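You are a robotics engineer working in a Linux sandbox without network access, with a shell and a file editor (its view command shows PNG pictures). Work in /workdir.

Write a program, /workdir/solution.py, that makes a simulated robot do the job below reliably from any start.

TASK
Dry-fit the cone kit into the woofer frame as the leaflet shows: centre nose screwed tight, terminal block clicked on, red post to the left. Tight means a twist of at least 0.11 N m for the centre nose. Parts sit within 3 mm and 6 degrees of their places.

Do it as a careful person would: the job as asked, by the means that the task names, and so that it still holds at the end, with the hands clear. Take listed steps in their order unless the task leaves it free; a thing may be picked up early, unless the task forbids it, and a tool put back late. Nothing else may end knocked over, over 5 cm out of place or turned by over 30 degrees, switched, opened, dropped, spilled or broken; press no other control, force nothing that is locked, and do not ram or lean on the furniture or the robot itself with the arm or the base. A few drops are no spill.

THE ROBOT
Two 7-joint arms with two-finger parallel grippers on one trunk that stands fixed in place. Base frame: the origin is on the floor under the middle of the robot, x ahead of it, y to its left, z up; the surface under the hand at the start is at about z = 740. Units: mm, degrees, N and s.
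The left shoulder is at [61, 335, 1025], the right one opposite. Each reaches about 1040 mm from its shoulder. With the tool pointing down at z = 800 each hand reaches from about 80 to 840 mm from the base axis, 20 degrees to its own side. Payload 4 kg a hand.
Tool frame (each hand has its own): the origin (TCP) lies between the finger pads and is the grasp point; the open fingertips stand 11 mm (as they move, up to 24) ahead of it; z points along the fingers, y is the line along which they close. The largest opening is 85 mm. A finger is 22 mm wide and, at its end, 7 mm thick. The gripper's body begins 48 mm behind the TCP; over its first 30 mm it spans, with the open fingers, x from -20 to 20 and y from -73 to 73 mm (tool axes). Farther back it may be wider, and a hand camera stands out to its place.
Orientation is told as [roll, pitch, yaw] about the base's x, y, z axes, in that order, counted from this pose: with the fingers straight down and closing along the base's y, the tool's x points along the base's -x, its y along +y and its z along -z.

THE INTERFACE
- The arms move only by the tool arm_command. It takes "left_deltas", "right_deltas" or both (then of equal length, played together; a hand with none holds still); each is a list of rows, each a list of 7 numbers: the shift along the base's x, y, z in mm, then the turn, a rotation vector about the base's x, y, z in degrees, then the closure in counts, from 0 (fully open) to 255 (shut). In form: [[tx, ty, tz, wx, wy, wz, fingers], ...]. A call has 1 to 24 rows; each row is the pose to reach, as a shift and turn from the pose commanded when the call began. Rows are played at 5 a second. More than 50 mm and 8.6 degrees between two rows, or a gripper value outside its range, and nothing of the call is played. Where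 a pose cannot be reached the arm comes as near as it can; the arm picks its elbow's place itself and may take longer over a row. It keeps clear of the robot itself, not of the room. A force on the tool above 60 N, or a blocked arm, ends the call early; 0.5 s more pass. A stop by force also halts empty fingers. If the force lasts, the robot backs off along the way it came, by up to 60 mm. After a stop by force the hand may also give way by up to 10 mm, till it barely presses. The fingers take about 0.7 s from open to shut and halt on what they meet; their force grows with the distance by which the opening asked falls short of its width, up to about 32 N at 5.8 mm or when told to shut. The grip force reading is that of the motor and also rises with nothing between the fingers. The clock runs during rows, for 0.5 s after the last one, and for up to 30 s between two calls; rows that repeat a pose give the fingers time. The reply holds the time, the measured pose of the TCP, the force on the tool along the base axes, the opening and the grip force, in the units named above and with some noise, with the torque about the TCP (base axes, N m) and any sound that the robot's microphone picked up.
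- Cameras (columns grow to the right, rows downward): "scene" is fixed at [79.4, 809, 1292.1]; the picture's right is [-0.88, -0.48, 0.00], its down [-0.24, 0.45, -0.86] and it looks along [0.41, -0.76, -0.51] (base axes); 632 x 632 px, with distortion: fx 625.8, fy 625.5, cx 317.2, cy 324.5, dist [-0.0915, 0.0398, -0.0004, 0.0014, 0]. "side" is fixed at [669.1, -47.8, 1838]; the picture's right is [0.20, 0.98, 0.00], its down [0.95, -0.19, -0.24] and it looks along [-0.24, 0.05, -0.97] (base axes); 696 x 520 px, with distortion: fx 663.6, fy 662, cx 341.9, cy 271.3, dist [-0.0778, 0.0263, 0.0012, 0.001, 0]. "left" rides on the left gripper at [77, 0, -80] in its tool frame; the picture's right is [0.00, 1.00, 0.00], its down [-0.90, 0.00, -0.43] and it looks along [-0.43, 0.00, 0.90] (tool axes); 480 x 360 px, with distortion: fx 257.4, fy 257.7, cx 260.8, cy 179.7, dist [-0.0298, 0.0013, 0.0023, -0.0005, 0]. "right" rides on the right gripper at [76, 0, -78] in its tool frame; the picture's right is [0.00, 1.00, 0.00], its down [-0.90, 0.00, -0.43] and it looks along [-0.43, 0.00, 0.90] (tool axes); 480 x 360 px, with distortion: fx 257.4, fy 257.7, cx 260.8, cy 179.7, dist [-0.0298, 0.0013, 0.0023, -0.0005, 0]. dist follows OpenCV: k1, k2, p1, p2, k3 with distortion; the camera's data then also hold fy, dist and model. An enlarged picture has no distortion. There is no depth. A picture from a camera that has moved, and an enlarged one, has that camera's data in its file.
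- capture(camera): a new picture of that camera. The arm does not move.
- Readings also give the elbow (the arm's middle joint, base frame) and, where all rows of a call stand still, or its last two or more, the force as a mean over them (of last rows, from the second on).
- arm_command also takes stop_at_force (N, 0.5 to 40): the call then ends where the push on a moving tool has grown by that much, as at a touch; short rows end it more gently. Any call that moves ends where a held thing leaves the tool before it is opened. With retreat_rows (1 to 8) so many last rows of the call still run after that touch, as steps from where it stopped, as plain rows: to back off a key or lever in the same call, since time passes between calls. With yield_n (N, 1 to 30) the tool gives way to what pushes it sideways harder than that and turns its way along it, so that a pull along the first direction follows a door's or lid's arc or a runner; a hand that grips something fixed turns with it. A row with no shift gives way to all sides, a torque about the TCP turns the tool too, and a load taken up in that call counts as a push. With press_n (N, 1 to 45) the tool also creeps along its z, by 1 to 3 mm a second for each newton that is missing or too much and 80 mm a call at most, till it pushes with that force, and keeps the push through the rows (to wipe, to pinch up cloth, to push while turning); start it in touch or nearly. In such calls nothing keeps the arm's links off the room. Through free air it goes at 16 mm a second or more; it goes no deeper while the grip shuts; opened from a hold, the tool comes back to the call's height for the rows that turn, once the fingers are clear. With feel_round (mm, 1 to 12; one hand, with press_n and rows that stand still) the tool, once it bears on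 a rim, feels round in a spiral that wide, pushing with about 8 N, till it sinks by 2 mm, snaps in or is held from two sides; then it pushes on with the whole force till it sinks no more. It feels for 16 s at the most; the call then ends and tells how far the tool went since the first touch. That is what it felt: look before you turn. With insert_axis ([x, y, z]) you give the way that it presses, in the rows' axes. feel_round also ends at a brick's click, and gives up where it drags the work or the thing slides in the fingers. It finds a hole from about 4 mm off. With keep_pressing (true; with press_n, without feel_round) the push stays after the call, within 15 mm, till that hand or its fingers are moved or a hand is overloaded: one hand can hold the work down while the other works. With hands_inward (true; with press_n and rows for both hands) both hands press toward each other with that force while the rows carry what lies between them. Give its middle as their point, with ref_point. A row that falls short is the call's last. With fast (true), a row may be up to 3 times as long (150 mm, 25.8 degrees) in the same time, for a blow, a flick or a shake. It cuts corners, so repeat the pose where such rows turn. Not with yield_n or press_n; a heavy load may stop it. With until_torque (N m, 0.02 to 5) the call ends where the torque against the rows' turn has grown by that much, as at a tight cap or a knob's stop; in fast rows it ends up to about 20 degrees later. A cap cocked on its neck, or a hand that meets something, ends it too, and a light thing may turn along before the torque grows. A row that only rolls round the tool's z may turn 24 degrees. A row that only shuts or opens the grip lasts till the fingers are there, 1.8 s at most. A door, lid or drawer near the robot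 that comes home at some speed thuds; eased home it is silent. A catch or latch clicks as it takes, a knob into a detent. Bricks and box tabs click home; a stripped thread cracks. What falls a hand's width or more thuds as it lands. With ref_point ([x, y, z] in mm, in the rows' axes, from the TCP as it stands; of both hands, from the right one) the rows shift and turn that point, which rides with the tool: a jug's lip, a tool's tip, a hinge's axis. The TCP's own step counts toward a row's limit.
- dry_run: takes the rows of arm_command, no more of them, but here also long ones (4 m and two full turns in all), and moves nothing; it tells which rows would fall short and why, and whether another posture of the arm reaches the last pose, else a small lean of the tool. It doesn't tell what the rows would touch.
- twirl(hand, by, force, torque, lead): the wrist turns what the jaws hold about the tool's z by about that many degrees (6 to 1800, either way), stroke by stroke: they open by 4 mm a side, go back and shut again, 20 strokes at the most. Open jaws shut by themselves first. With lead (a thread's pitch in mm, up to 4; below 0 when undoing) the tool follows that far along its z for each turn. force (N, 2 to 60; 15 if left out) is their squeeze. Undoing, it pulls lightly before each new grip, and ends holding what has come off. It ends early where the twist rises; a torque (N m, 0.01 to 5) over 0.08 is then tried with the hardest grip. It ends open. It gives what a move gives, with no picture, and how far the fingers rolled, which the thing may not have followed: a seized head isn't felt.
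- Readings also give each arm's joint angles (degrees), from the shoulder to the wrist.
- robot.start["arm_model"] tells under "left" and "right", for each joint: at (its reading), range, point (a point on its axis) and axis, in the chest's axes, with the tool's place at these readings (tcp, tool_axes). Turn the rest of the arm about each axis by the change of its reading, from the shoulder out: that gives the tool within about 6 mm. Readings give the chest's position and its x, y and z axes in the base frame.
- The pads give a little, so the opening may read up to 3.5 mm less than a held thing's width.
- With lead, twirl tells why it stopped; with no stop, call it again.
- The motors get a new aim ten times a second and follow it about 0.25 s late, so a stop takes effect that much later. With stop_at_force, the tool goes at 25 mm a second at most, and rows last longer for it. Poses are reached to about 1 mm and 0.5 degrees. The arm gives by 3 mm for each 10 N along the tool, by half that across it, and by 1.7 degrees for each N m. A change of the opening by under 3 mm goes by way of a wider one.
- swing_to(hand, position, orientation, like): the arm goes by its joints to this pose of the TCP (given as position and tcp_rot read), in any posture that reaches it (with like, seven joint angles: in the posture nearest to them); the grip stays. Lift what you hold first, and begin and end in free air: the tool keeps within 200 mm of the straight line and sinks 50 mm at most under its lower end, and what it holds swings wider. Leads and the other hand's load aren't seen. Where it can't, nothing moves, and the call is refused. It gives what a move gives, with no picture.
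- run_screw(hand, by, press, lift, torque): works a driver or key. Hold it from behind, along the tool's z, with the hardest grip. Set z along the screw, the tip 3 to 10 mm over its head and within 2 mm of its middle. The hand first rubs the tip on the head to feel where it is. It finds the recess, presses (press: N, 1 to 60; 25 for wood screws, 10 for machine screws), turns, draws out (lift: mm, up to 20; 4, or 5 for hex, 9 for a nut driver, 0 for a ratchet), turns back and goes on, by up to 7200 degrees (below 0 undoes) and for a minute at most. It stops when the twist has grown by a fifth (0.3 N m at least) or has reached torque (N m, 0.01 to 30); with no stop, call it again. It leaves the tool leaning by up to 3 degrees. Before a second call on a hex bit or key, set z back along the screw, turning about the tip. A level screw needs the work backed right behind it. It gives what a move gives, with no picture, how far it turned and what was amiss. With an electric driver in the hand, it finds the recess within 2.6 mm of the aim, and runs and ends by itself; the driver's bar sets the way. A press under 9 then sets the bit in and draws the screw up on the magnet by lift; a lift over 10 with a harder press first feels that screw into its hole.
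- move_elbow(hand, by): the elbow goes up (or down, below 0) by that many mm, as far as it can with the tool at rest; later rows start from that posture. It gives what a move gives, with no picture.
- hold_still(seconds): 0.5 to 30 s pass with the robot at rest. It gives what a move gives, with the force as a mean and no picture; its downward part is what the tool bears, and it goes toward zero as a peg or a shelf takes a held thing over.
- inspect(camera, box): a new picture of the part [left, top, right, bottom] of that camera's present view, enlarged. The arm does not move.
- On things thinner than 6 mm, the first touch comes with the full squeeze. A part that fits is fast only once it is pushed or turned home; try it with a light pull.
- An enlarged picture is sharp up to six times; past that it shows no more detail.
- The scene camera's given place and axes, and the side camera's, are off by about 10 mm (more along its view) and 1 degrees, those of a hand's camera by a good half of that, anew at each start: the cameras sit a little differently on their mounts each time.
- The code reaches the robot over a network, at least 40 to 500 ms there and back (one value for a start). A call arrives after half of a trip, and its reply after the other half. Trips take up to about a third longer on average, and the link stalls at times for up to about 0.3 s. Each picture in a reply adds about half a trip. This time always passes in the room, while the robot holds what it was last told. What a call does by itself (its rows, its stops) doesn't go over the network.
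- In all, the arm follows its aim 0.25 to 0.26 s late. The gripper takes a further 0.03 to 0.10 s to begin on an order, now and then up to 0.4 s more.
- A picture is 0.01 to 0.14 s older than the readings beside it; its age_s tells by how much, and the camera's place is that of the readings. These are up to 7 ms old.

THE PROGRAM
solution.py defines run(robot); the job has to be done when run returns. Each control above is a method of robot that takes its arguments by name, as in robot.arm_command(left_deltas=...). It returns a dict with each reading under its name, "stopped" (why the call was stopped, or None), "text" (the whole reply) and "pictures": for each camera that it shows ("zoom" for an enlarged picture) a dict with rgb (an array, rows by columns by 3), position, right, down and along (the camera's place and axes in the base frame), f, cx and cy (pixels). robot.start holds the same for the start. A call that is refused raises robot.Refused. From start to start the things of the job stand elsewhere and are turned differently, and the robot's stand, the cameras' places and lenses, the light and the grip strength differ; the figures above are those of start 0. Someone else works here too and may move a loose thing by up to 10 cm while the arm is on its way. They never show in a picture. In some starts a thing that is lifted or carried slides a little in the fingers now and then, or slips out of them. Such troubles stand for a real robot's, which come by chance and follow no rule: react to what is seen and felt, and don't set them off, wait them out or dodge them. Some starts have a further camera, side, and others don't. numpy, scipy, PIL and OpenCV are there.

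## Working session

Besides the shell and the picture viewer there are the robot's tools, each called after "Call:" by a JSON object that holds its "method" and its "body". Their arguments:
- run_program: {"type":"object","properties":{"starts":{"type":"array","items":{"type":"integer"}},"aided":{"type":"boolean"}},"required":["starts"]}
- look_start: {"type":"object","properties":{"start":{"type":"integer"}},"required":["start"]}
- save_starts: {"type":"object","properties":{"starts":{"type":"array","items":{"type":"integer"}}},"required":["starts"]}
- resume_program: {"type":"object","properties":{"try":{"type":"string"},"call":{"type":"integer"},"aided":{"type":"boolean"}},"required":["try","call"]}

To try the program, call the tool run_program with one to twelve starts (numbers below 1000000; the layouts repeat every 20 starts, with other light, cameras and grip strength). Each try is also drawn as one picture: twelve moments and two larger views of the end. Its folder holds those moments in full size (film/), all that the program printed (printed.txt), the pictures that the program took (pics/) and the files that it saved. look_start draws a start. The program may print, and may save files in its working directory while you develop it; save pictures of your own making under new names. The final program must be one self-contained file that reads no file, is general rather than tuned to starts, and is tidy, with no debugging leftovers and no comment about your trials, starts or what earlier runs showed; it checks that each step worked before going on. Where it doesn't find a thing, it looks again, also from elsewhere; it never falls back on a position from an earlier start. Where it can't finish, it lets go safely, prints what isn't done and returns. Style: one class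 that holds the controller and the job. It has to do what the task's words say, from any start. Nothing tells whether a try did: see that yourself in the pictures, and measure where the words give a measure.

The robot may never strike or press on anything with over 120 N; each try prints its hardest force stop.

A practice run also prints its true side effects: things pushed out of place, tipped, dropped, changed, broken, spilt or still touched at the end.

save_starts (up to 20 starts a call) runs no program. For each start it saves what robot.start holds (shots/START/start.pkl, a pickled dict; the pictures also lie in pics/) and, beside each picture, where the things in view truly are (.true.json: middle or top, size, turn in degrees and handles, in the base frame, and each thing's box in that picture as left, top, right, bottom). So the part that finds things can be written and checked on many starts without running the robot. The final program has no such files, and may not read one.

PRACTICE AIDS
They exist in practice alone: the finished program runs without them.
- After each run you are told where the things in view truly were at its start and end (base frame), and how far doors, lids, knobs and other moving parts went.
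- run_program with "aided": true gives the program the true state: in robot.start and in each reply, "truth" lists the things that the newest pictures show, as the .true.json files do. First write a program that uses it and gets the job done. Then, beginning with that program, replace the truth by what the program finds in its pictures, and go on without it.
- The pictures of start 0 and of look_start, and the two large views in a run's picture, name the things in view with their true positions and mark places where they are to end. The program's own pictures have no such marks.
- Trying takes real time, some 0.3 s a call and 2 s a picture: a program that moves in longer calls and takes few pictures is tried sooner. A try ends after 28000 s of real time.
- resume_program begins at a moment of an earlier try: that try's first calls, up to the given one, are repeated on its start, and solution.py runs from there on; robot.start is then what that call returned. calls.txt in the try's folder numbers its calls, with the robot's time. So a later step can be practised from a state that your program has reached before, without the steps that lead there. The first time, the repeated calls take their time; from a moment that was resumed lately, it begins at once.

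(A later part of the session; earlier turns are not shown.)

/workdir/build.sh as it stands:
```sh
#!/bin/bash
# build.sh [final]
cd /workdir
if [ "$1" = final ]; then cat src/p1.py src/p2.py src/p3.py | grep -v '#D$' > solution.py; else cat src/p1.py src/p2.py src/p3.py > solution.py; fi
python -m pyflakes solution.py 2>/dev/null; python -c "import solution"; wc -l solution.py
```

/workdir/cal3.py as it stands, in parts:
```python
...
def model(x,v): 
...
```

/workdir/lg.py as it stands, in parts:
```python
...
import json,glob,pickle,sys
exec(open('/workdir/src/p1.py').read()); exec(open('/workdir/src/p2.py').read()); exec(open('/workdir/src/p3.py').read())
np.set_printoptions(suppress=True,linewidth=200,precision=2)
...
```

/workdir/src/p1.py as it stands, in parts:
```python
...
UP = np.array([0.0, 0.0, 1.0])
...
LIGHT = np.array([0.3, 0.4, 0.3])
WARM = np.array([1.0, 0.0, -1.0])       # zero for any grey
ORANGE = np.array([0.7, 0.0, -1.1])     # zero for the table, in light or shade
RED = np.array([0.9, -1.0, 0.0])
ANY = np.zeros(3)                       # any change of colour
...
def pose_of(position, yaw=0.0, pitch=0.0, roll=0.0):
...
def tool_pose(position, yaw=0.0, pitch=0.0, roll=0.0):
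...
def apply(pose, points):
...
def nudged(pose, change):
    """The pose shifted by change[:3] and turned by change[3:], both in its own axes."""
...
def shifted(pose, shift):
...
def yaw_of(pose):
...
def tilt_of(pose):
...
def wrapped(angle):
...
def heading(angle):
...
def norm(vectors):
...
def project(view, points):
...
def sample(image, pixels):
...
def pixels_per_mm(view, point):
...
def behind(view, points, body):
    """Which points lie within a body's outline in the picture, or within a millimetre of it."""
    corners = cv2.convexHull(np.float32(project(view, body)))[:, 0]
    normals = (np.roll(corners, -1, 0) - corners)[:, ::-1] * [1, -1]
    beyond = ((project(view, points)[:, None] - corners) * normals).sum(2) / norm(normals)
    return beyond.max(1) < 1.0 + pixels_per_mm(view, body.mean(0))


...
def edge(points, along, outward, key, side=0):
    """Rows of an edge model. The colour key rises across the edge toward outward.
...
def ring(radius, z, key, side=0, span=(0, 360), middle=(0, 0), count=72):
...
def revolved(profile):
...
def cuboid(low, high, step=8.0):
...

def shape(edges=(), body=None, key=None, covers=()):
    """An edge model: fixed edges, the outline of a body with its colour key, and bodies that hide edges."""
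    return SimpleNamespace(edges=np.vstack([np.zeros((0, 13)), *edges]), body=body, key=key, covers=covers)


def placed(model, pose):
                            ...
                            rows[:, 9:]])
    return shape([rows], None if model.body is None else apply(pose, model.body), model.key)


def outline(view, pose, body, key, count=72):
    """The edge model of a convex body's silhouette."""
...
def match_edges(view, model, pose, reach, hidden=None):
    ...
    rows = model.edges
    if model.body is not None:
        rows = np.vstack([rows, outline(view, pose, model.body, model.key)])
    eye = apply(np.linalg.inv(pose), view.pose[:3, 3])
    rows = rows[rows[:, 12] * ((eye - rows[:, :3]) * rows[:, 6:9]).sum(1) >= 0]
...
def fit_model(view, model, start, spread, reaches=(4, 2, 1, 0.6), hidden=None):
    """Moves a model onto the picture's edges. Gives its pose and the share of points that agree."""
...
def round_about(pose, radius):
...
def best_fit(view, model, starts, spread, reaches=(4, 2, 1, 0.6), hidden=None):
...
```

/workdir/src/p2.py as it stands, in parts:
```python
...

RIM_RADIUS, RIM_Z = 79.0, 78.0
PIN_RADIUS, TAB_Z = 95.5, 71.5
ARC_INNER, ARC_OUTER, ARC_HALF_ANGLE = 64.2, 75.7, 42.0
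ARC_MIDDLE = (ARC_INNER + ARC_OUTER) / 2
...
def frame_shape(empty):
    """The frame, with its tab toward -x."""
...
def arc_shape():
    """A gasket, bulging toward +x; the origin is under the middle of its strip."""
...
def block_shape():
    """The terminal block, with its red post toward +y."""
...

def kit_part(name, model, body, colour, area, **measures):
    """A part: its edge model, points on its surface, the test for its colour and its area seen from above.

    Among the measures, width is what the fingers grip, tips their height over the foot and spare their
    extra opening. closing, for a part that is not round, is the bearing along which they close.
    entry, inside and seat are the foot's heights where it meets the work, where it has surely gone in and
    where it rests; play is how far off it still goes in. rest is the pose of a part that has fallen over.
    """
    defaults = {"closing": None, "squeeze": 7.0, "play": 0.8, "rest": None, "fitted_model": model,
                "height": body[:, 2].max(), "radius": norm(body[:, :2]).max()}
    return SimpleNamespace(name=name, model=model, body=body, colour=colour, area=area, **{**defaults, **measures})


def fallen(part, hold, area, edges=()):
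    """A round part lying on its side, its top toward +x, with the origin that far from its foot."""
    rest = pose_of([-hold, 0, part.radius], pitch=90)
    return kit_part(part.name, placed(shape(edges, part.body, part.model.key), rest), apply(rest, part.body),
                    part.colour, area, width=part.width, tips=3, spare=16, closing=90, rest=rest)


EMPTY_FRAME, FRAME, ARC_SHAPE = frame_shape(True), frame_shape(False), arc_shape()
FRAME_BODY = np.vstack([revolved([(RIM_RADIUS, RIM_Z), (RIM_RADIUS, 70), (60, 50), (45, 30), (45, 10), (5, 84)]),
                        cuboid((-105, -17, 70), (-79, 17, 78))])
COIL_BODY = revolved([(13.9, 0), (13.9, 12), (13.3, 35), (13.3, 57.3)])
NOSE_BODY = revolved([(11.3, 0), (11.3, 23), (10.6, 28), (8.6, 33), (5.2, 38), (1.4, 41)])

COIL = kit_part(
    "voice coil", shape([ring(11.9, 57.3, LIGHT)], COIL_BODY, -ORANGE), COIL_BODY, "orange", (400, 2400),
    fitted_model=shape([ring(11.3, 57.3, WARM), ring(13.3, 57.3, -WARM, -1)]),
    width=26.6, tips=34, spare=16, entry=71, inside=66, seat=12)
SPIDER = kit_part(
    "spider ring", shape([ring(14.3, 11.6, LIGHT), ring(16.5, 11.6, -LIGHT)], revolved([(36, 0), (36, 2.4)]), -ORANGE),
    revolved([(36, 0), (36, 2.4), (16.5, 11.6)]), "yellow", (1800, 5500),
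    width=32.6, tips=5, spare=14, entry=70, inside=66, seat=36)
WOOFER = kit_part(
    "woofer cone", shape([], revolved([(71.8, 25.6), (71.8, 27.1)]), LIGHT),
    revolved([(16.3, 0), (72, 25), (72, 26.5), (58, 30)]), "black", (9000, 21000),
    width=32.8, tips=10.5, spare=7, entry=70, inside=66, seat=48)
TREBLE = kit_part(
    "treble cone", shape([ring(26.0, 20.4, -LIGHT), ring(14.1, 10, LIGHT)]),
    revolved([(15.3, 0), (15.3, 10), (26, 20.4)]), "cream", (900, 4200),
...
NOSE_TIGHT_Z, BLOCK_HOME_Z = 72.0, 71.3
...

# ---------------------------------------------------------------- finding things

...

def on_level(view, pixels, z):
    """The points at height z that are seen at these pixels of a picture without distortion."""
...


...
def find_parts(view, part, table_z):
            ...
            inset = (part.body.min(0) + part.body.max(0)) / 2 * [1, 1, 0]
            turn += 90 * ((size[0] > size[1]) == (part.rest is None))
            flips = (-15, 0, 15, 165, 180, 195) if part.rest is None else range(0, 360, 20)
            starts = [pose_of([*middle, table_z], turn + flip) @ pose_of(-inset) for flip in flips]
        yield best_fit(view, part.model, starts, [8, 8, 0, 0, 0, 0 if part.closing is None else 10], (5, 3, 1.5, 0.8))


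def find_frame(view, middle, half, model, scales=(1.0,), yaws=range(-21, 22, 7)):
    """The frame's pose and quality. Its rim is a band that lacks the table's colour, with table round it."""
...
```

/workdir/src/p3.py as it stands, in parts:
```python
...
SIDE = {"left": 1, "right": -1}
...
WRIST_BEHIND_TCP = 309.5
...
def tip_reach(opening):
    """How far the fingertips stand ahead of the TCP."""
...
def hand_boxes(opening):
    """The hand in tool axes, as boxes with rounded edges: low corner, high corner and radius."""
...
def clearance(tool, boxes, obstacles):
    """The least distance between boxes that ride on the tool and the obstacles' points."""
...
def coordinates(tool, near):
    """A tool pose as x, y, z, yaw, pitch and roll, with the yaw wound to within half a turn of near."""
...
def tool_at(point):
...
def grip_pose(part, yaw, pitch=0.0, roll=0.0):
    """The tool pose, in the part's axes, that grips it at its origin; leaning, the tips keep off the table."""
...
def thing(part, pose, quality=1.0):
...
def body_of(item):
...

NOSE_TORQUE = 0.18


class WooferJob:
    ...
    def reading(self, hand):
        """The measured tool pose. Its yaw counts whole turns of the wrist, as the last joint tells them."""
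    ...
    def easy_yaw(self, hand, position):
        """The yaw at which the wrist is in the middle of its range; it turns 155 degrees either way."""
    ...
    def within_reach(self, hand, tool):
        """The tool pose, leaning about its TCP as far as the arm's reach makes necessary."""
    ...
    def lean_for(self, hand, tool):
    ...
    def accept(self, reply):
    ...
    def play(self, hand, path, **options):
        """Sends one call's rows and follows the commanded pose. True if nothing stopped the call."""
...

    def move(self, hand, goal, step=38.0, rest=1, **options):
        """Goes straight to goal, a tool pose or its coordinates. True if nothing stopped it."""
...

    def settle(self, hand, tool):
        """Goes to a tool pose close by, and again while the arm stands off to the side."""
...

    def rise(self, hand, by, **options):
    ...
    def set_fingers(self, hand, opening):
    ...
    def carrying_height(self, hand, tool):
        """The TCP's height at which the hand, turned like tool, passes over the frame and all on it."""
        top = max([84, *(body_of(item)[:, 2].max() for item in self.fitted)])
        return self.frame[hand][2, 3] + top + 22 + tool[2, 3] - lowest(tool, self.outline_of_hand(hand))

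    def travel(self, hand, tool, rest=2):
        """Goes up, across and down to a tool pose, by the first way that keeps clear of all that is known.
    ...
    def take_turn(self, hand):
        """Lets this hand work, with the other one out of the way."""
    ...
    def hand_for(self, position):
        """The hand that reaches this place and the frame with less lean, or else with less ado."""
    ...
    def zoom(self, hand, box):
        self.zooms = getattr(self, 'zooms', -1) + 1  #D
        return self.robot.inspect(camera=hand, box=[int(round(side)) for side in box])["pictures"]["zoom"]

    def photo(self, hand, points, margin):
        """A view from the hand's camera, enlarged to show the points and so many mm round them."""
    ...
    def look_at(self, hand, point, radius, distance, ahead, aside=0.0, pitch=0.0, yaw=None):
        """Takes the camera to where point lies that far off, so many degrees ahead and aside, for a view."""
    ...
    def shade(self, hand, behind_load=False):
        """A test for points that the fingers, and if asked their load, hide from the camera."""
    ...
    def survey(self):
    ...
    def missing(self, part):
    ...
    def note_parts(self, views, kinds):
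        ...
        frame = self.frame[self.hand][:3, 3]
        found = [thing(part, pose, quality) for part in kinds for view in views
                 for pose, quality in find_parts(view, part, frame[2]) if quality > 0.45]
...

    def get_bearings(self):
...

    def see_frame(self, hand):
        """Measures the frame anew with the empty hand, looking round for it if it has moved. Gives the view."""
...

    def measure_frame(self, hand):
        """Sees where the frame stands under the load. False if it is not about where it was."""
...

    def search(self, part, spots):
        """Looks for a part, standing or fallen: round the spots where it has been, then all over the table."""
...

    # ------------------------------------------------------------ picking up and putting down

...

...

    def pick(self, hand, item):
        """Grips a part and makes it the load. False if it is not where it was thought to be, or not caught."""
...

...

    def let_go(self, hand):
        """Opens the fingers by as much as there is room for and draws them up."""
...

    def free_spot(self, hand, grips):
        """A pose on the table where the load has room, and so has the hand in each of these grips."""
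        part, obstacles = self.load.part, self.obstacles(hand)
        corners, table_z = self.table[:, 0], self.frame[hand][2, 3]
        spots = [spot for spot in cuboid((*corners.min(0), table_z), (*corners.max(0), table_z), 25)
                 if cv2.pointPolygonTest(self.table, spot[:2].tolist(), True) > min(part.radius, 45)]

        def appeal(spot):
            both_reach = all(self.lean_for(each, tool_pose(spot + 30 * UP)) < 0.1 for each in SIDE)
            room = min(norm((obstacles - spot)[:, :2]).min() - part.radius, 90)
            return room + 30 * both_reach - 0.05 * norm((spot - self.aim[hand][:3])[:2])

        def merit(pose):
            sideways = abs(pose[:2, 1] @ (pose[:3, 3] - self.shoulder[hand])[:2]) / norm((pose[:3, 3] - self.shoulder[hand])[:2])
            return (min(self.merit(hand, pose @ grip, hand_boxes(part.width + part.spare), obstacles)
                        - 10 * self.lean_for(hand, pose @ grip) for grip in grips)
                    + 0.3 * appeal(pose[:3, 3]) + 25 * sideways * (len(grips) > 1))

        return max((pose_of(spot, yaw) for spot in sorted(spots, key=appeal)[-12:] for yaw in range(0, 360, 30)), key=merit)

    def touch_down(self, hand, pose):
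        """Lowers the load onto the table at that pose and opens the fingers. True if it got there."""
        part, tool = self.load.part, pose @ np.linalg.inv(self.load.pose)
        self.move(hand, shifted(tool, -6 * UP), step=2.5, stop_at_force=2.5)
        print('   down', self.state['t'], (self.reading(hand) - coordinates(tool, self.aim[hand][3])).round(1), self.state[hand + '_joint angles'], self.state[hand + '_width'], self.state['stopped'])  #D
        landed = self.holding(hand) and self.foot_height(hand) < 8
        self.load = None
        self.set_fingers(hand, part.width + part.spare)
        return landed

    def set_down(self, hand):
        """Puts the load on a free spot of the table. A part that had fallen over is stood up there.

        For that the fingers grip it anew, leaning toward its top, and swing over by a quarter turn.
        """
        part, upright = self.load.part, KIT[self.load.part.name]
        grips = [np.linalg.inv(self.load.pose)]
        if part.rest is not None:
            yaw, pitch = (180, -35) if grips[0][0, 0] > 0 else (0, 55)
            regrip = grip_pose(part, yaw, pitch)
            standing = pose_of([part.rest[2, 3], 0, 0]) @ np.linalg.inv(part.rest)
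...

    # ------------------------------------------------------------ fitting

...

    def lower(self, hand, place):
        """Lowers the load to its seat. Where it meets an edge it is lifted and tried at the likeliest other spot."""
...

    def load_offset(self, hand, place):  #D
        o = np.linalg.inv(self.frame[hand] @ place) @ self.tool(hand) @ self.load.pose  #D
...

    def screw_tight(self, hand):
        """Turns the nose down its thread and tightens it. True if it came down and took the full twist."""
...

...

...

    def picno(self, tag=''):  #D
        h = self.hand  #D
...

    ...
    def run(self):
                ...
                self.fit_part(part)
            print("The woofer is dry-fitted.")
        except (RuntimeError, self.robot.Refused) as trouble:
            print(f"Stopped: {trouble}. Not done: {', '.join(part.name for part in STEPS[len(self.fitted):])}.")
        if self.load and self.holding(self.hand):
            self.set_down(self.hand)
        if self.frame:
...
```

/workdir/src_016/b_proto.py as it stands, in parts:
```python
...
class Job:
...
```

```bash
cd /workdir && mkdir -p src_017 && cp src/p?.py src_017/ && python - <<'E'
import re
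def sub(path, old, new, cnt=1):
    s=open(path).read()
    assert s.count(old)>=1, (path, old)
    assert cnt!=1 or s.count(old)==1, ('multi', old)
    open(path,'w').write(s.replace(old,new))
p1,p2,p3='src/p1.py','src/p2.py','src/p3.py'
# ---- p1: several bodies
sub(p1,'''def shape(edges=(), body=None, key=None, covers=()):
    """An edge model: fixed edges, the outline of a body with its colour key, and bodies that hide edges."""
    return SimpleNamespace(edges=np.vstack([np.zeros((0, 13)), *edges]), body=body, key=key, covers=covers)
''','''def shape(edges=(), bodies=(), covers=()):
    """An edge model: fixed edges, the joint outline of bodies with their colour keys, and bodies that hide edges."""
    return SimpleNamespace(edges=np.vstack([np.zeros((0, 13)), *edges]), bodies=bodies, covers=covers)
''')
sub(p1,'''    return shape([rows], None if model.body is None else apply(pose, model.body), model.key)''',
'''    return shape([rows], [(apply(pose, body), key) for body, key in model.bodies])''')
sub(p1,'''    if model.body is not None:
        rows = np.vstack([rows, outline(view, pose, model.body, model.key)])
''','''    for body, key in model.bodies:
        rim = outline(view, pose, body, key)
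        for other in (other for other, _ in model.bodies if other is not body):
            rim = rim[~behind(view, apply(pose, rim[:, :3]), apply(pose, other))]
        rows = np.vstack([rows, rim])
''')
sub(p1,'''    corners = cv2.convexHull(np.float32(project(view, body)))[:, 0]
''','''    corners = cv2.convexHull(np.float32(project(view, body)))[:, 0]
''')
sub(p1,'''    return beyond.max(1) < 1.0 + pixels_per_mm(view, body.mean(0))''','''    return beyond.max(1, initial=-np.inf) < 1.0 + pixels_per_mm(view, body.mean(0))''')
# ---- p2
s=open(p2).read()
a=s.index('def kit_part('); b=s.index('# ---------------------------------------------------------------- finding things')
s=s[:a]+'''def kit_part(name, model, body, colour, area, **measures):
    """A part: its edge model, points on its surface, the test for its colour and its area seen from above.

    Among the measures, width is what the fingers grip, tips their height over the foot and spare their
    extra opening. closing, for a part that is not round, is the bearing along which they close.
    entry, inside and seat are the foot's heights where it meets the work, where it has surely gone in and
    where it rests; play is how far off it still goes in. trust weighs its model against others.
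    """
    defaults = {"closing": None, "squeeze": 7.0, "play": 0.8, "trust": 1.0, "righted": None, "fitted_model": model,
                "height": body[:, 2].max(), "radius": norm(body[:, :2]).max()}
    return SimpleNamespace(name=name, model=model, body=body, colour=colour, area=area, **{**defaults, **measures})


def fallen(part, model, hold, area, width, yaw=0.0, pitch=90.0, trust=0.9):
    """A part that has fallen over: turned by yaw, then tipped toward +x by pitch.

    Its origin is under the point hold mm from its foot. righted is its pose when tipped back about that point,
    by a quarter turn at most.
    """
    def resting(tip):
        turned = pose_of([0, 0, 0], pitch=tip) @ pose_of([0, 0, -hold], yaw)
        return shifted(turned, -apply(turned, part.body)[:, 2].min() * UP)

    rest = resting(pitch)
    return kit_part(part.name, placed(model, rest), apply(rest, part.body), part.colour, area, width=width, tips=3,
                    spare=16, closing=90, trust=trust, righted=resting(max(pitch - 90, 0)) @ np.linalg.inv(rest))


EMPTY_FRAME, FRAME, ARC_SHAPE = frame_shape(True), frame_shape(False), arc_shape()
FRAME_BODY = np.vstack([revolved([(RIM_RADIUS, RIM_Z), (RIM_RADIUS, 70), (60, 50), (45, 30), (45, 10), (5, 84)]),
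                        cuboid((-105, -17, 70), (-79, 17, 78))])
COIL_BODY = revolved([(13.9, 0), (13.9, 12), (13.3, 35), (13.3, 46), (13.3, 57.3)])
NOSE_BODY = revolved([(11.3, 0), (11.3, 23), (10.6, 28), (8.6, 33), (5.2, 38), (1.4, 41)])
TREBLE_BODY = revolved([(15.3, 0), (15.3, 10), (26, 20.4)])
BLOCK_BOX = cuboid((-7.8, -15.7, 0), (7.8, 15.7, 15.6))
RED_POST, BLACK_POST = (revolved([(4.5, 15.6), (4.5, 20.3)]) + [0, side, 0] for side in (8, -8))
WINDING = heading(np.linspace(125, 235, 24)) * 13.6 + 12 * UP

COIL = kit_part(
    "voice coil", shape([ring(11.9, 57.3, LIGHT)], [(COIL_BODY, -ORANGE)]), COIL_BODY, "orange", (400, 2400),
    fitted_model=shape([ring(11.3, 57.3, WARM), ring(13.3, 57.3, -WARM, -1)]),
    width=26.6, tips=34, spare=16, entry=71, inside=66, seat=12)
SPIDER = kit_part(
    "spider ring", shape([ring(14.3, 11.6, LIGHT), ring(16.5, 11.6, -LIGHT)],
                         [(revolved([(36, 0), (36, 2.4)]), -ORANGE)]),
    revolved([(36, 0), (36, 2.4), (16.5, 11.6)]), "yellow", (1800, 5500),
    width=32.6, tips=5, spare=14, entry=70, inside=66, seat=36)
WOOFER = kit_part(
    "woofer cone", shape([], [(revolved([(71.8, 25.6), (71.8, 27.1)]), LIGHT)]),
    revolved([(16.3, 0), (72, 25), (72, 26.5), (58, 30)]), "black", (9000, 21000),
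    width=32.8, tips=10.5, spare=7, entry=70, inside=66, seat=48)
TREBLE = kit_part(
    "treble cone", shape([ring(26.0, 20.4, -LIGHT), ring(14.1, 10, LIGHT)]), TREBLE_BODY, "cream", (900, 4200),
    width=51, tips=9, spare=16, squeeze=6, entry=70, inside=67, seat=64)
NOSE = kit_part(
    "centre nose", shape([], [(NOSE_BODY, ANY)]), NOSE_BODY, "grey", (90, 1100),
    width=22.4, tips=15, spare=16, entry=84, inside=81, seat=78.2)
ARC = kit_part(
    "gasket arc", ARC_SHAPE, ARC_SHAPE.edges[:, :3], "orange", (800, 2400),
    width=13, tips=4.8, spare=14, closing=0, entry=78, inside=76.3, seat=75, play=1.6)
BLOCK = kit_part(
    "terminal block", block_shape(), np.vstack([BLOCK_BOX, RED_POST[::6], BLACK_POST[::6]]), "red and black",
    (300, 1300), width=31.9, tips=4.5, spare=14, closing=90, entry=78, inside=73, seat=71.3)
NOSE_TIGHT_Z = 72.0

STEPS = [COIL, SPIDER, WOOFER, TREBLE, NOSE, ARC, ARC, ARC, ARC, BLOCK]
KIT = {part.name: part for part in STEPS}
TUMBLED_BLOCK = shape([], [(BLOCK_BOX, LIGHT), (RED_POST, -RED), (BLACK_POST, LIGHT)])
FALLEN = [
    fallen(COIL, shape([edge(WINDING, np.cross(UP, WINDING) / 13.6, UP, LIGHT)], COIL.model.bodies),
           29, (900, 2600), COIL.width),
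    fallen(NOSE, NOSE.model, 15.5, (90, 1300), NOSE.width),
    fallen(TREBLE, shape([], [(TREBLE_BODY, ANY)]), 20, (500, 3500), TREBLE.width, pitch=62),
    *(fallen(BLOCK, TUMBLED_BLOCK, 10, (300, 1300), BLOCK.width, yaw) for yaw in (0, 180)),
    *(fallen(BLOCK, TUMBLED_BLOCK, 10, (200, 1100), 15.9, yaw) for yaw in (90, 270)),
    fallen(BLOCK, TUMBLED_BLOCK, 8, (300, 1300), BLOCK.width, pitch=180, trust=0.75)]


'''+s[b:]
s=s.replace('PIN_RADIUS, TAB_Z = 95.5, 71.5','PIN_RADIUS, TAB_Z = 96.0, 71.5')
s=s.replace('''            turn += 90 * ((size[0] > size[1]) == (part.rest is None))
            flips = (-15, 0, 15, 165, 180, 195) if part.rest is None else range(0, 360, 20)
''','''            turn += 90 * (size[0] > size[1])
            flips = (-15, 0, 15, 165, 180, 195) if part.righted is None else range(0, 360, 18)
''')
s=s.replace('''def on_level(view, pixels, z):''','''def has_colour(view, part, pose):
    """False for an orange part where nothing at that pose is orange: the frame's edges can match its model."""
    red, green, _ = sample(view.image, project(view, apply(pose, part.body))[None])[0].T
    return part.colour != "orange" or np.mean(red > 1.3 * green + 4) > 0.06


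def on_level(view, pixels, z):''')
open(p2,'w').write(s)
E
grep -n "\.rest\|\.key\|model\.body\|BLOCK_HOME_Z" src/p3.py src/p2.py src/p1.py
```

```text
src/p3.py:459:            print('   search', part.name, None if spot is None else spot.round(), [(i.pose[:2, 3].round(), i.part.rest is not None, round(float(i.quality), 2)) for i in self.loose if i.part.name == part.name], self.picno('search'))  #D
src/p3.py:593:        if part.rest is not None:
src/p3.py:596:            standing = pose_of([part.rest[2, 3], 0, 0]) @ np.linalg.inv(part.rest)
src/p3.py:601:        if landed and part.rest is not None:
src/p3.py:605:            self.load = thing(upright, np.linalg.inv(self.tool(hand)) @ spot @ part.rest)
src/p3.py:606:            spot = spot @ standing @ part.rest
src/p3.py:622:            return [pose_of([-PIN_RADIUS, 0, BLOCK_HOME_Z])]
src/p3.py:712:        return "snap" in self.sounds or self.holding(hand) and self.foot_height(hand) < BLOCK_HOME_Z + 1
```

```bash
cd /workdir && cat > ed.py <<'E'
def sub(path, old, new):
    s=open(path).read()
    assert s.count(old)==1, (s.count(old), path, old)
    open(path,'w').write(s.replace(old,new))
def between(path, a, b, new):
    s=open(path).read()
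    assert s.count(a)==1, (s.count(a), a)
    i=s.index(a); j=s.index(b,i+1)
    open(path,'w').write(s[:i]+new+s[j:])
p1,p2,p3='/workdir/src/p1.py','/workdir/src/p2.py','/workdir/src/p3.py'
E
python - <<'E'
from ed import *
between(p3,'    def move(self, hand, goal','    def settle(','''    def raise_elbow(self, hand):
        """Brings the elbow back up where it has swung out to the side, toward a wall for example."""
        axis = apply(self.tool(hand), [0, 0, -WRIST_BEHIND_TCP]) - self.shoulder[hand]
        axis /= norm(axis)
        upper_arm = self.state[hand + "_elbow"] - self.shoulder[hand]
        spoke = upper_arm - axis * (upper_arm @ axis)
        highest = norm(spoke) * norm(axis[:2])
        if spoke[2] < min(0.85 * highest, highest - 12):
            e = np.array(self.state[hand + '_elbow'])  #D
            self.accept(self.robot.move_elbow(hand=hand, by=highest - spoke[2] - 3))
            print('   ELBOW', hand, self.state['t'], e, round(highest - spoke[2]), self.state[hand + '_elbow'], (self.reading(hand) - self.aim[hand]).round(1), self.state['stopped'])  #D

    def move(self, hand, goal, step=38.0, rest=1, **options):
        """Goes straight to goal, a tool pose or its coordinates. True if nothing stopped it."""
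        start = self.aim[hand]
        goal = coordinates(goal, start[3]) if goal.ndim == 2 else goal
        distance = norm((goal - start)[:3])
        length = max(distance / step, abs(goal - start)[3:].sum() / 7.8)
        calls = int(max(length / 19, distance / 340)) + 1
        count = int(length / calls) + 1
        speeds = np.ones(count) if options or length < 1 else np.array([0.4, *np.ones(count - 1), 0.45, 0.15])
        for call in range(calls):
            if norm((goal - start)[:2]) > 60:
                self.raise_elbow(hand)
            shares = (call + np.cumsum(speeds) / speeds.sum()) / calls
            points = [start + share * (goal - start) for share in shares]
            path = [coordinates(self.within_reach(hand, tool_at(point)), point[3]) for point in points]
            if not self.play(hand, path + path[-1:] * rest * (call == calls - 1), **options):
                return False
        return True

''')
sub(p3,'''        found = [thing(part, pose, quality) for part in kinds for view in views''','''        found = [thing(part, pose, quality * part.trust) for part in kinds for view in views''')
between(p3,'    def see_frame(self, hand):','    def measure_frame(','''    def see_frame(self, hand, turn=0):
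        """Measures the frame anew with the empty hand, looking round for it if it has moved. Gives the view.

        The tab is kept to a side of the picture, where it shows best.
        """
        yaw = self.aim[hand][3] + turn
        yaw += wrapped(2 * (yaw_of(self.frame[hand]) + 90 - yaw)) / 2
        for attempt in range(4):
            if attempt:
                middle = self.frame[hand][:3, 3]
                view = self.look_at(hand, middle + RIM_Z * UP, 220, 320, 15, yaw=yaw + 90 * (attempt - 1))
                pose, quality = find_frame(view, middle, 130, self.frame_model(), yaws=range(-42, 43, 6))
                print('   wide frame', pose[:3, 3].round(1), yaw_of(pose).round(1), quality, self.picno('wide'))  #D
                if quality > 0.4:
                    self.update_frame(hand, pose)
            view = self.look_at(hand, self.frame[hand][:3, 3] + RIM_Z * UP, 112, 230, 15, yaw=yaw)
            fits = [fit_model(view, self.frame_model(), self.frame[hand] @ pose_of([0, 0, 0], twist),
                              [4, 4, 0, 0, 0, 3], hidden=self.shade(hand)) for twist in (0, -4, 4, -9, 9)]
            pose, quality = max(fits, key=lambda fit: fit[1] - 0.02 * abs(yaw_of(fit[0]) - yaw_of(self.frame[hand])))
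            self.dbg = f'frame q{quality:.2f} {(pose[:2, 3] - self.frame[hand][:2, 3]).round(1)} {yaw_of(pose):.1f}'  #D
            if quality > 0.45:
                self.update_frame(hand, pose)
                return view
            print('   ', self.dbg, self.picno('noframe'))  #D
        raise RuntimeError("the frame was lost from sight")

''')
between(p3,'    def search(self, part, spots):','    # ------------------------------------------------------------ picking up','''    def sits_in(self, view, item):
        """Whether a view of the frame shows the part in its place."""
        part, start = item.part, self.frame[self.hand] @ item.pose
        pose, quality = best_fit(view, part.fitted_model, round_about(start, 2),
                                 [2, 2, 0, 0, 0, 0 if part.closing is None else 2], (2, 1, 0.6), self.shade(self.hand))
        o = np.linalg.inv(start) @ pose; print(f'   check {part.name[:6]} q{quality:.2f}', o[:2, 3].round(1), round(yaw_of(o), 1), has_colour(view, part, pose), self.dbg, self.picno('check'))  #D
        return quality > 0.4 and norm((pose - start)[:2, 3]) < 3.5 and has_colour(view, part, pose)

    def astray(self, items):
        """Those of the fitted parts that are not seen in their places, from one side or the other."""
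        for turn in (0, 180):
            if items:
                view = self.see_frame(self.hand, turn)
                items = [item for item in items if not self.sits_in(view, item)]
        return items

    def note_perched(self, part):
        """Adds a part to the loose ones if it has come to rest on the frame, in or over its place."""
        view, frame = self.see_frame(self.hand), self.frame[self.hand]
        starts = [nudged(frame @ shifted(place, rise * UP), np.array([0, 0, 0, *tilt[:2], 0]))
                  for place in self.places_for(part) for rise in np.arange(0, part.entry - place[2, 3] + 6, 6)
                  for tilt in (np.zeros(3), *(12 * heading(np.arange(0, 360, 90.0))))]
        pose, quality = best_fit(view, part.model, starts, [4, 4, 4, 8, 8, 0 if part.closing is None else 6],
                                 (5, 3, 1.5, 0.8, 0.6), self.shade(self.hand))
        print(f'   perched q{quality:.2f}', (np.linalg.inv(self.frame[self.hand]) @ pose)[:3, 3].round(1), tilt_of(pose).round(1), self.picno('perched'))  #D
        if quality > 0.55 and has_colour(view, part, pose):
            self.loose.append(thing(part, pose, quality))

    def search(self, part, spots):
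        """Looks for a part, standing or fallen: round the spots where it has been, on the frame and all over."""
        kinds = [part, *(each for each in FALLEN if each.name == part.name)]
        for side in (-120, 120, 0):
            for spot in spots:
                if self.missing(part):
                    point = np.array([*spot[:2], self.frame[self.hand][2, 3]])
                    hand = self.hand_for(point)
                    self.take_turn(hand)
                    yaw = self.easy_yaw(hand, point) + SIDE[hand] * side
                    self.note_parts([self.look_at(hand, point, 170, 340, 13, yaw=yaw)], kinds)
                    print('   search', part.name, spot.round(), [(i.pose[:2, 3].round(), round(yaw_of(i.pose)), [k is i.part for k in kinds].index(True), round(float(i.quality), 2)) for i in self.loose if i.part.name == part.name], self.picno('search'))  #D
            if self.missing(part) and side != -120:
                views = self.survey()
                self.loose = []
                self.note_parts(views["left"] + views["right"], [*KIT.values(), *kinds[1:]])
                print('   search all', part.name, [(i.pose[:2, 3].round(), [k is i.part for k in kinds].index(True), round(float(i.quality), 2)) for i in self.loose if i.part.name == part.name], self.picno('search'))  #D
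            if self.missing(part) and spots:
                self.note_perched(part)

''')
between(p3,'    def pick(self, hand, item):','    def let_go(','''    def is_perched(self, item):
        return item.pose[2, 3] > self.frame[self.hand][2, 3] + 5

    def pick(self, hand, item):
        """Grips a part and makes it the load. False if it is not where it was thought to be, or not caught."""
        part, (grip, _) = item.part, self.best_grip(hand, item)
        self.opening[hand], over = part.width + part.spare, part.height - part.tips
        room = clearance(item.pose @ grip, hand_boxes(self.opening[hand]), self.obstacles(hand, item))  #D
        self.bad_grips.append((hand, item.pose @ grip))
        if not self.travel(hand, shifted(item.pose @ grip, (over + 12) * UP)):
            print('   no way', self.reading(hand).round(1), self.state['stopped'])  #D
            return False
        view, perched = self.photo(hand, body_of(item), 20), self.is_perched(item)
        spread = [8, 8, 2 * perched, 3 * perched, 3 * perched, 0 if part.closing is None else 8]
        pose, quality = best_fit(view, part.model, round_about(item.pose, 4), spread, hidden=self.shade(hand))
        print(part.name, hand, 't', self.state['t'], 'at', self.aim[hand].round(), 'grip', coordinates(grip, 0).round(), 'room', round(room), f'look q{quality:.2f}', (pose[:2, 3] - item.pose[:2, 3]).round(1), self.picno('look'))  #D
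        if quality < 0.45:
            return False
        self.move(hand, shifted(pose @ grip, (over + 4) * UP), step=10, rest=0)
        self.move(hand, pose @ grip, step=5, stop_at_force=4)
        if norm(self.reading(hand)[:3] - (pose @ grip)[:3, 3]) > 3:
            print('   blocked', self.reading(hand).round(1), (pose @ grip)[:3, 3].round(1), self.state['stopped'])  #D
            return False
        self.grip(hand, part, pose)
        if not self.holding(hand) or not (perched or self.measure_load(hand)):
            print('   not held', self.state[hand + '_width'], self.state[hand + '_grip_force'])  #D
            return False
        self.bad_grips.pop()
        return True

    def grip(self, hand, part, pose):
        """Shuts the fingers on a part at that pose, which centres it and squares it up, and makes it the load."""
        self.set_fingers(hand, part.width - part.squeeze)
        held, tips = np.linalg.inv(self.tool(hand)) @ pose, tip_reach(part.width) * UP
        held = pose_of(tips, roll=np.degrees(np.arcsin(held[1, 2])) * np.sign(held[2, 2])) @ shifted(held, -tips)
        aside = held[1, 3] + (np.sign(held[1, 0]) - held[1, 0]) * ARC_MIDDLE * (part is ARC)
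        self.load = thing(part, shifted(held, [0, -aside, 0]))

    def measure_load(self, hand):
        """Sees where the part lies between the fingers. False if it is not seen at its depth and lean."""
        part, tool = self.load.part, self.tool(hand)
        view, turn = self.photo(hand, apply(tool, body_of(self.load)), 8), 0 if part.closing is None else 3
        starts = [tool @ pose_of([shift, 0, 0], yaw) for shift in (0, -2, 2, -4, 4, -6, 6) for yaw in {0, -turn, turn}]
        pose, quality = best_fit(view, placed(part.model, self.load.pose), starts, [2, 2, 0, 0, 0, turn], (2, 1, 0.6),
                                 self.shade(hand))
        print('   hand', self.state[hand + '_width'], f'q{quality:.2f}', (np.linalg.inv(tool) @ pose)[:2, 3].round(1), yaw_of(np.linalg.inv(tool) @ pose).round(1), self.true_load(hand, pose @ self.load.pose), self.picno('hand'))  #D
        if quality > 0.45:
            self.load.pose = np.linalg.inv(tool) @ pose @ self.load.pose
        return quality > 0.45

    def true_load(self, hand, pose):  #D
        b = apply(pose, self.load.part.body); c = apply(pose, (self.load.part.body.min(0) + self.load.part.body.max(0)) / 2)  #D
        ts = [t for t in self.last_truth if t['name'] == self.load.part.name and norm(t['centre'] - c) < 40]  #D
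        return [f"true {(self.tool(hand)[:3, :3].T @ (t['centre'] - c)).round(0)} tilt {t['tilt']}" for t in ts[:1]]  #D

''')
sub(p3,'''        return self.robot.inspect(camera=hand, box=[int(round(side)) for side in box])["pictures"]["zoom"]
''','''        reply = self.robot.inspect(camera=hand, box=[int(round(side)) for side in box])
        self.last_truth = reply.get('truth', [])  #D
        return reply["pictures"]["zoom"]
''')
between(p3,'    def free_spot(','    # ------------------------------------------------------------ fitting','''    def free_spot(self, hand, grips):
        """A pose on the table where the load has room, and so has the hand in each of these grips."""
        part, obstacles = self.load.part, self.obstacles(hand)
        corners, table_z = self.table[:, 0], self.frame[hand][2, 3]
        spots = [spot for spot in cuboid((*corners.min(0), table_z), (*corners.max(0), table_z), 25)
                 if cv2.pointPolygonTest(self.table, spot[:2].tolist(), True) > min(part.radius, 45)]

        def appeal(spot):
            both_reach = all(self.lean_for(each, tool_pose(spot + 30 * UP)) < 0.1 for each in SIDE)
            room = min(norm((obstacles - spot)[:, :2]).min() - part.radius, 90)
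            stretch = max(norm((spot - self.shoulder[hand])[:2]) - 580, 0)
            return room + 30 * both_reach - 0.05 * norm((spot - self.aim[hand][:3])[:2]) - 0.3 * stretch

        def merit(pose):
            away = (pose[:3, 3] - self.shoulder[hand])[:2]
            sideways = abs(pose[:2, 1] @ away) / norm(away)
            return (min(self.merit(hand, pose @ grip, hand_boxes(part.width + part.spare), obstacles)
                        - 10 * self.lean_for(hand, pose @ grip) for grip in grips)
                    + 0.3 * appeal(pose[:3, 3]) + 25 * sideways * (len(grips) > 1))

        poses = [pose_of(spot, yaw) for spot in sorted(spots, key=appeal)[-12:] for yaw in range(0, 360, 30)]
        return max(poses, key=merit)

    def touch_down(self, hand, tool):
        """Lowers the load onto the table, with the tool at about that pose, and opens. True if it got there."""
        self.move(hand, shifted(tool, -6 * UP), step=2.5, stop_at_force=2.5)
        print('   down', self.state['t'], (self.reading(hand) - coordinates(tool, self.aim[hand][3])).round(1), self.state[hand + '_joint angles'], self.state[hand + '_width'], (self.state['stopped'] or '')[:60])  #D
        landed = self.holding(hand) and self.reading(hand)[2] < tool[2, 3] + 5
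        part, self.load = self.load.part, None
        self.set_fingers(hand, part.width + part.spare)
        return landed

    def set_down(self, hand):
        """Puts the load on a free spot of the table. A part that had fallen over is tipped back up there.

        For that the fingers grip it anew, leaning toward its top, and swing over.
        """
        part, grips = self.load.part, [np.linalg.inv(self.load.pose)]
        if part.righted is not None:
            regrip = grip_pose(part, 180, -35) if grips[0][0, 0] > 0 else grip_pose(part, 0, tilt_of(part.righted) - 35)
            grips += [regrip, part.righted @ regrip]
        spot = self.free_spot(hand, grips)
        tools = [spot @ grip for grip in grips]
        print('   set down', spot[:3, 3].round(), yaw_of(spot).round(), [coordinates(g, 0).round() for g in grips], self.state['t'])  #D
        landed = self.travel(hand, shifted(tools[0], 15 * UP), rest=0) and self.touch_down(hand, tools[0])
        if landed and part.righted is not None:
            self.move(hand, shifted(tools[1], 5 * UP), step=5, rest=0)
            self.move(hand, tools[1], step=2.5, stop_at_force=4)
            self.grip(hand, part, spot)
            if self.holding(hand) and self.rise(hand, 35, step=15, rest=0):
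                self.move(hand, shifted(tools[2], 22 * UP))
                self.touch_down(hand, tools[2])
        self.let_go(hand)

''')
sub(p3,'''            return [pose_of([-PIN_RADIUS, 0, BLOCK_HOME_Z])]''','''            return [pose_of([-PIN_RADIUS, 0, BLOCK.seat])]''')
between(p3,'    def lower(self, hand, place):','    def load_offset(','''    def find_way_in(self, hand, place):
        """Starts the load into its place. Where it meets an edge it is lifted and tried at the likeliest other spot.

        The block is pressed at each try, until it clicks. True if the load has gone in.
        """
        part, self.sounds = self.load.part, ""
        spots = np.stack(np.meshgrid(*[np.arange(-3.5, 3.6, 0.25)] * 2, [0.0]), -1)[:, :, 0]
        belief = np.exp(-0.5 * (norm(spots) / 1.3) ** 2)
        for _ in range(12):
            chance = gaussian_filter(belief, 2.6 * part.play, mode="constant")
            goal = place @ pose_of(spots[np.unravel_index(chance.argmax(), chance.shape)])
            self.settle(hand, self.tool_for(hand, goal, part.entry + 2.5))
            self.move(hand, self.tool_for(hand, goal, max(part.inside - 2, part.seat - 3)), step=1.2, stop_at_force=2)
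            print('   probe', (np.linalg.inv(place) @ goal)[:2, 3].round(1), self.load_offset(hand, place), self.state[hand + '_width'], self.sounds)  #D
            if part is BLOCK and self.holding(hand):
                self.play(hand, [self.aim[hand]] * 6, press_n=10)
                print('   press', round(self.foot_height(hand), 1), self.sounds)  #D
            if not self.holding(hand):
                return False
            if self.foot_height(hand) < part.inside or part is BLOCK and "snap" in self.sounds:
                return part is not BLOCK or "snap" in self.sounds
            tried = np.linalg.inv(self.frame[hand] @ place) @ self.tool(hand) @ self.load.pose
            belief[norm((spots - tried[:3, 3])[..., :2]) < part.play] *= 0.15
        return False

    def slide_home(self, hand, place):
        """Lowers a round part along the centre post. True if it rests at the height of its seat."""
        part = self.load.part
        start = min(part.seat + 7, part.inside - 1)
        for attempt in range(4):
            if self.foot_height(hand) > start + 3:
                self.move(hand, self.tool_for(hand, place, start), step=5, rest=0, stop_at_force=4)
            if self.holding(hand):
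                self.settle(hand, self.tool_for(hand, place, start))
                self.move(hand, self.tool_for(hand, place, part.seat - 4), step=1.5, stop_at_force=2.5 + 1.5 * attempt)
            print('   lower', self.load_offset(hand, place), self.state[hand + '_width'], self.sounds)  #D
            if not self.holding(hand) or self.foot_height(hand) < part.seat + 1.8:
                break
        return self.holding(hand) and self.foot_height(hand) < part.seat + 2.8

''')
between(p3,'    def screw_tight(self, hand):','    def picno(','''    def twirl(self, hand, by):
        """Turns the nose on its thread. Gives how far the fingers rolled."""
        self.accept(self.robot.twirl(hand=hand, by=by, force=20, torque=0.14, lead=np.sign(by) * THREAD_PITCH))
        self.aim[hand], self.opening[hand] = self.reading(hand), self.state[hand + "_width"]
        print('   twirl', self.state['t'], self.state['fingers rolled'], self.aim[hand].round(1), round(self.foot_height(hand), 1), self.state['stopped'])  #D
        return abs(self.state["fingers rolled"])

    def screw_tight(self, hand):
        """Turns the nose down its thread and tightens it. False if it jammed at the start and was undone."""
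        def on_axis(yaw):
            foot = max(NOSE.seat - THREAD_PITCH * rolled / 360, NOSE_TIGHT_Z)
            return np.array([*apply(self.frame[hand], (foot + NOSE.tips + tip_reach(NOSE.width)) * UP), yaw, 0, 0])

        rolled = 0.0
        if abs(self.load.pose[0, 3]) > 1.5:
            self.set_fingers(hand, NOSE.width + 8)
            self.move(hand, on_axis(self.aim[hand][3]), step=5)
        for _ in range(8):
            rolled += self.twirl(hand, 720)
            if self.state["stopped"] and rolled > 0.8 * THREAD_TURNS * 360:
                break
            self.move(hand, on_axis(self.aim[hand][3]))
        easy = self.easy_yaw(hand, self.aim[hand][:3])
        self.move(hand, on_axis(easy + np.clip(self.aim[hand][3] - easy, -110, 140)))
        if rolled < 0.8 * THREAD_TURNS * 360:
            self.twirl(hand, -min(rolled + 180, 1800))
            self.set_fingers(hand, NOSE.width - NOSE.squeeze)
            return False
        self.set_fingers(hand, 0)
        self.play(hand, [self.aim[hand]] * 4, press_n=8)
        for _ in range(3):
            before = self.aim[hand][3]  #D
            self.play(hand, [self.aim[hand] - [0, 0, 0, 0.5 * min(row, 18), 0, 0] for row in range(1, 25)],
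                      until_torque=NOSE_TORQUE)
            print('   tighten', round(self.aim[hand][3] - before, 1), self.state[hand + '_moment'], self.state[hand + '_width'], round(self.foot_height(hand), 1), (self.state['stopped'] or '')[:70], self.sounds)  #D
            if "torque grew" in (self.state["stopped"] or "") or self.state[hand + "_moment"][2] > NOSE_TORQUE_ENOUGH:
                return True
        self.let_go(hand)
        raise RuntimeError("the centre nose does not get tight")

    def insert(self, hand, place):
        """Carries the load over its place and fits it. False if it is lost, has slid or won't go in."""
        part = self.load.part
        return (self.travel(hand, self.tool_for(hand, place, part.entry + 14)) and self.holding(hand)
                and self.measure_load(hand) and self.measure_frame(hand)
                and self.move(hand, self.tool_for(hand, place, part.entry + 2.5), step=4, rest=0, stop_at_force=3)
                and self.find_way_in(hand, place)
                and (part.closing is not None or self.slide_home(hand, place))
                and (part is not NOSE or self.screw_tight(hand)))

    def withdraw(self, hand):
        """Draws the load up and clear of the frame. False if it is stuck there or no longer held."""
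        by = self.load.part.entry + 14 - self.foot_height(hand) if self.holding(hand) else 0
        return (by < 3 or self.rise(hand, by, step=4, rest=0, stop_at_force=7)) and self.holding(hand)

    def choose(self, part):
        """Of the loose parts of this kind, the one that is easiest to pick up."""
        def ease(item):
            hand = self.hand_for(item.pose[:3, 3])
            return min(self.best_grip(hand, item)[1], 15) + 3 * (hand == self.hand) + 100 * self.is_perched(item)

        items = [item for item in self.loose if item.part.name == part.name]
        if not items:
            raise RuntimeError(f"the {part.name} was not found")
        return max(items, key=ease)

    def fit_part(self, part, spots=()):
        """One step of the leaflet, begun anew when the part has been moved, has slipped or won't go in."""
        for _ in range(10):
            self.search(part, spots)
            item = self.choose(part)
            hand = self.hand_for(item.pose[:3, 3])
            self.take_turn(hand)
            picked, spots = self.pick(hand, item), [item.pose[:3, 3]]
            self.loose = [other for other in self.loose if other is not item]
            place = self.best_place(hand) if picked and item.part is part and not self.is_perched(item) else None
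            done = place is not None and self.insert(hand, place)
            on_frame = place is not None or self.is_perched(item)
            if picked and not done and (not on_frame or self.withdraw(hand)):
                self.set_down(hand)
                spots = [self.reading(hand)[:3], *spots]
                if place is not None:
                    self.see_frame(hand)
                self.truths(part.name, 'MOVED')  #D
                continue
            stuck = picked and not done and self.holding(hand)
            self.let_go(hand)
            spots.append(self.reading(hand)[:3])
            if place is not None and (done or part in SELF_SEATING or stuck and part is BLOCK):
                self.fitted.append(thing(part, place))
                seated = not self.astray(self.fitted[-1:])
                self.truths(part.name, (done, seated))  #D
                if seated:
                    return
                self.fitted.pop()
            else: self.truths(part.name, 'MISSED')  #D
        raise RuntimeError(f"the {part.name} could not be fitted")

''')
sub(p3,'''            print("The woofer is dry-fitted.")
        except (RuntimeError, self.robot.Refused) as trouble:
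            print(f"Stopped: {trouble}. Not done: {', '.join(part.name for part in STEPS[len(self.fitted):])}.")
        if self.load and self.holding(self.hand):
''','''            for item in self.astray([item for item in self.fitted if item.part in (ARC, BLOCK)]):
                self.fitted = [other for other in self.fitted if other is not item]
                self.fit_part(item.part, [self.frame[self.hand][:3, 3]])
            print("The woofer is dry-fitted.")
        except (RuntimeError, self.robot.Refused) as trouble:
            left = [part.name for part in STEPS]
            for item in self.fitted:
                left.remove(item.part.name)
            print(f"Stopped: {trouble}. Not done: {', '.join(left)}.")
        if self.load and self.withdraw(self.hand):
''')
sub(p3,'''NOSE_TORQUE = 0.18
''','''THREAD_PITCH, THREAD_TURNS = 1.0, 5.9
NOSE_TORQUE, NOSE_TORQUE_ENOUGH = 0.18, 0.13      # N m
SELF_SEATING = (COIL, SPIDER, WOOFER, TREBLE)     # once over the centre post, they drop into their seats
''')
E
./build.sh; grep -n "^class\|SimpleNamespace(name" solution.py
```

```text
1388 solution.py
332:    return SimpleNamespace(name=name, model=model, body=body, colour=colour, area=area, **{**defaults, **measures})
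631:class WooferJob:
```

```bash
cd /workdir && python - <<'E'
from ed import *
sub(p3,'''        by = self.load.part.entry + 14 - self.foot_height(hand) if self.holding(hand) else 0
''','''        by = POST_Z + 14 - self.foot_height(hand) if self.holding(hand) else 0
''')
sub(p3,'''        top = max([84, *(body_of''','''        top = max([POST_Z, *(body_of''')
sub(p2,'''RIM_RADIUS, RIM_Z = 79.0, 78.0''','''RIM_RADIUS, RIM_Z, POST_Z = 79.0, 78.0, 84.0''')
sub(p2,'''(45, 10), (5, 84)]),
                        cuboid(''','''(45, 10), (5, POST_Z)]),
                        cuboid(''')
E
./build.sh; cat > src/x_drop.py <<'E'


class DropTest(WooferJob):
    def tell(self, name, tag):
        r = self.robot.capture(camera='side' if 'side' in self.robot.start['pictures'] else 'scene')
        print('##', tag, self.state['t'], [(t['name'][:6], *map(int, t['centre']), int(t['yaw']), t['tilt']) for t in r.get('truth', []) if t['name'] == name])

    def tumble(self, part, rng):
        self.search(part, [])
        item = self.choose(part)
        hand = self.hand_for(item.pose[:3, 3])
        self.take_turn(hand)
        ok = self.pick(hand, item)
        self.loose = [o for o in self.loose if o is not item]
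        if not ok:
            self.let_go(hand)
            return item.pose[:3, 3]
        grip = np.linalg.inv(self.load.pose)
        lean = pose_of([0, 0, 0], pitch=0)
        spot = self.free_spot(hand, [grip])
        tool = spot @ grip
        self.travel(hand, shifted(tool, 90 * UP))
        c = self.aim[hand].copy(); c[4] = rng.uniform(40, 60); c[5] = rng.uniform(-25, 25) * (rng.random() < 0.4); c[2] -= rng.uniform(0, 40)
        self.move(hand, c)
        self.load = None
        self.set_fingers(hand, 70)
        self.play(hand, [self.aim[hand]] * 5)
        self.let_go(hand)
        return spot[:3, 3]

    def recover(self, part, spots):
        for _ in range(5):
            self.search(part, spots)
            item = self.choose(part)
            if item.part is part:
                return
            hand = self.hand_for(item.pose[:3, 3])
            self.take_turn(hand)
            picked, spots = self.pick(hand, item), [item.pose[:3, 3]]
            self.loose = [o for o in self.loose if o is not item]
            if picked:
                self.set_down(hand)
                spots = [self.reading(hand)[:3], *spots]
            else:
                self.let_go(hand)
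            self.tell(part.name, 'turned')

    def run(self):
        rng = np.random.default_rng(int(abs(self.robot.start['left_position'][0] * 10 + self.robot.start['right_position'][1] * 7)))
        self.get_bearings()
        for part in PLAN:
            try:
                spot = self.tumble(part, rng)
                self.tell(part.name, 'dropped')
                self.recover(part, [spot])
                self.tell(part.name, 'END')
            except RuntimeError as e:
                print('## FAILED', e)


PLAN = [BLOCK, COIL, BLOCK, NOSE, BLOCK, TREBLE]


def run(robot):
    DropTest(robot).run()
E
```

```text
1388 solution.py
```

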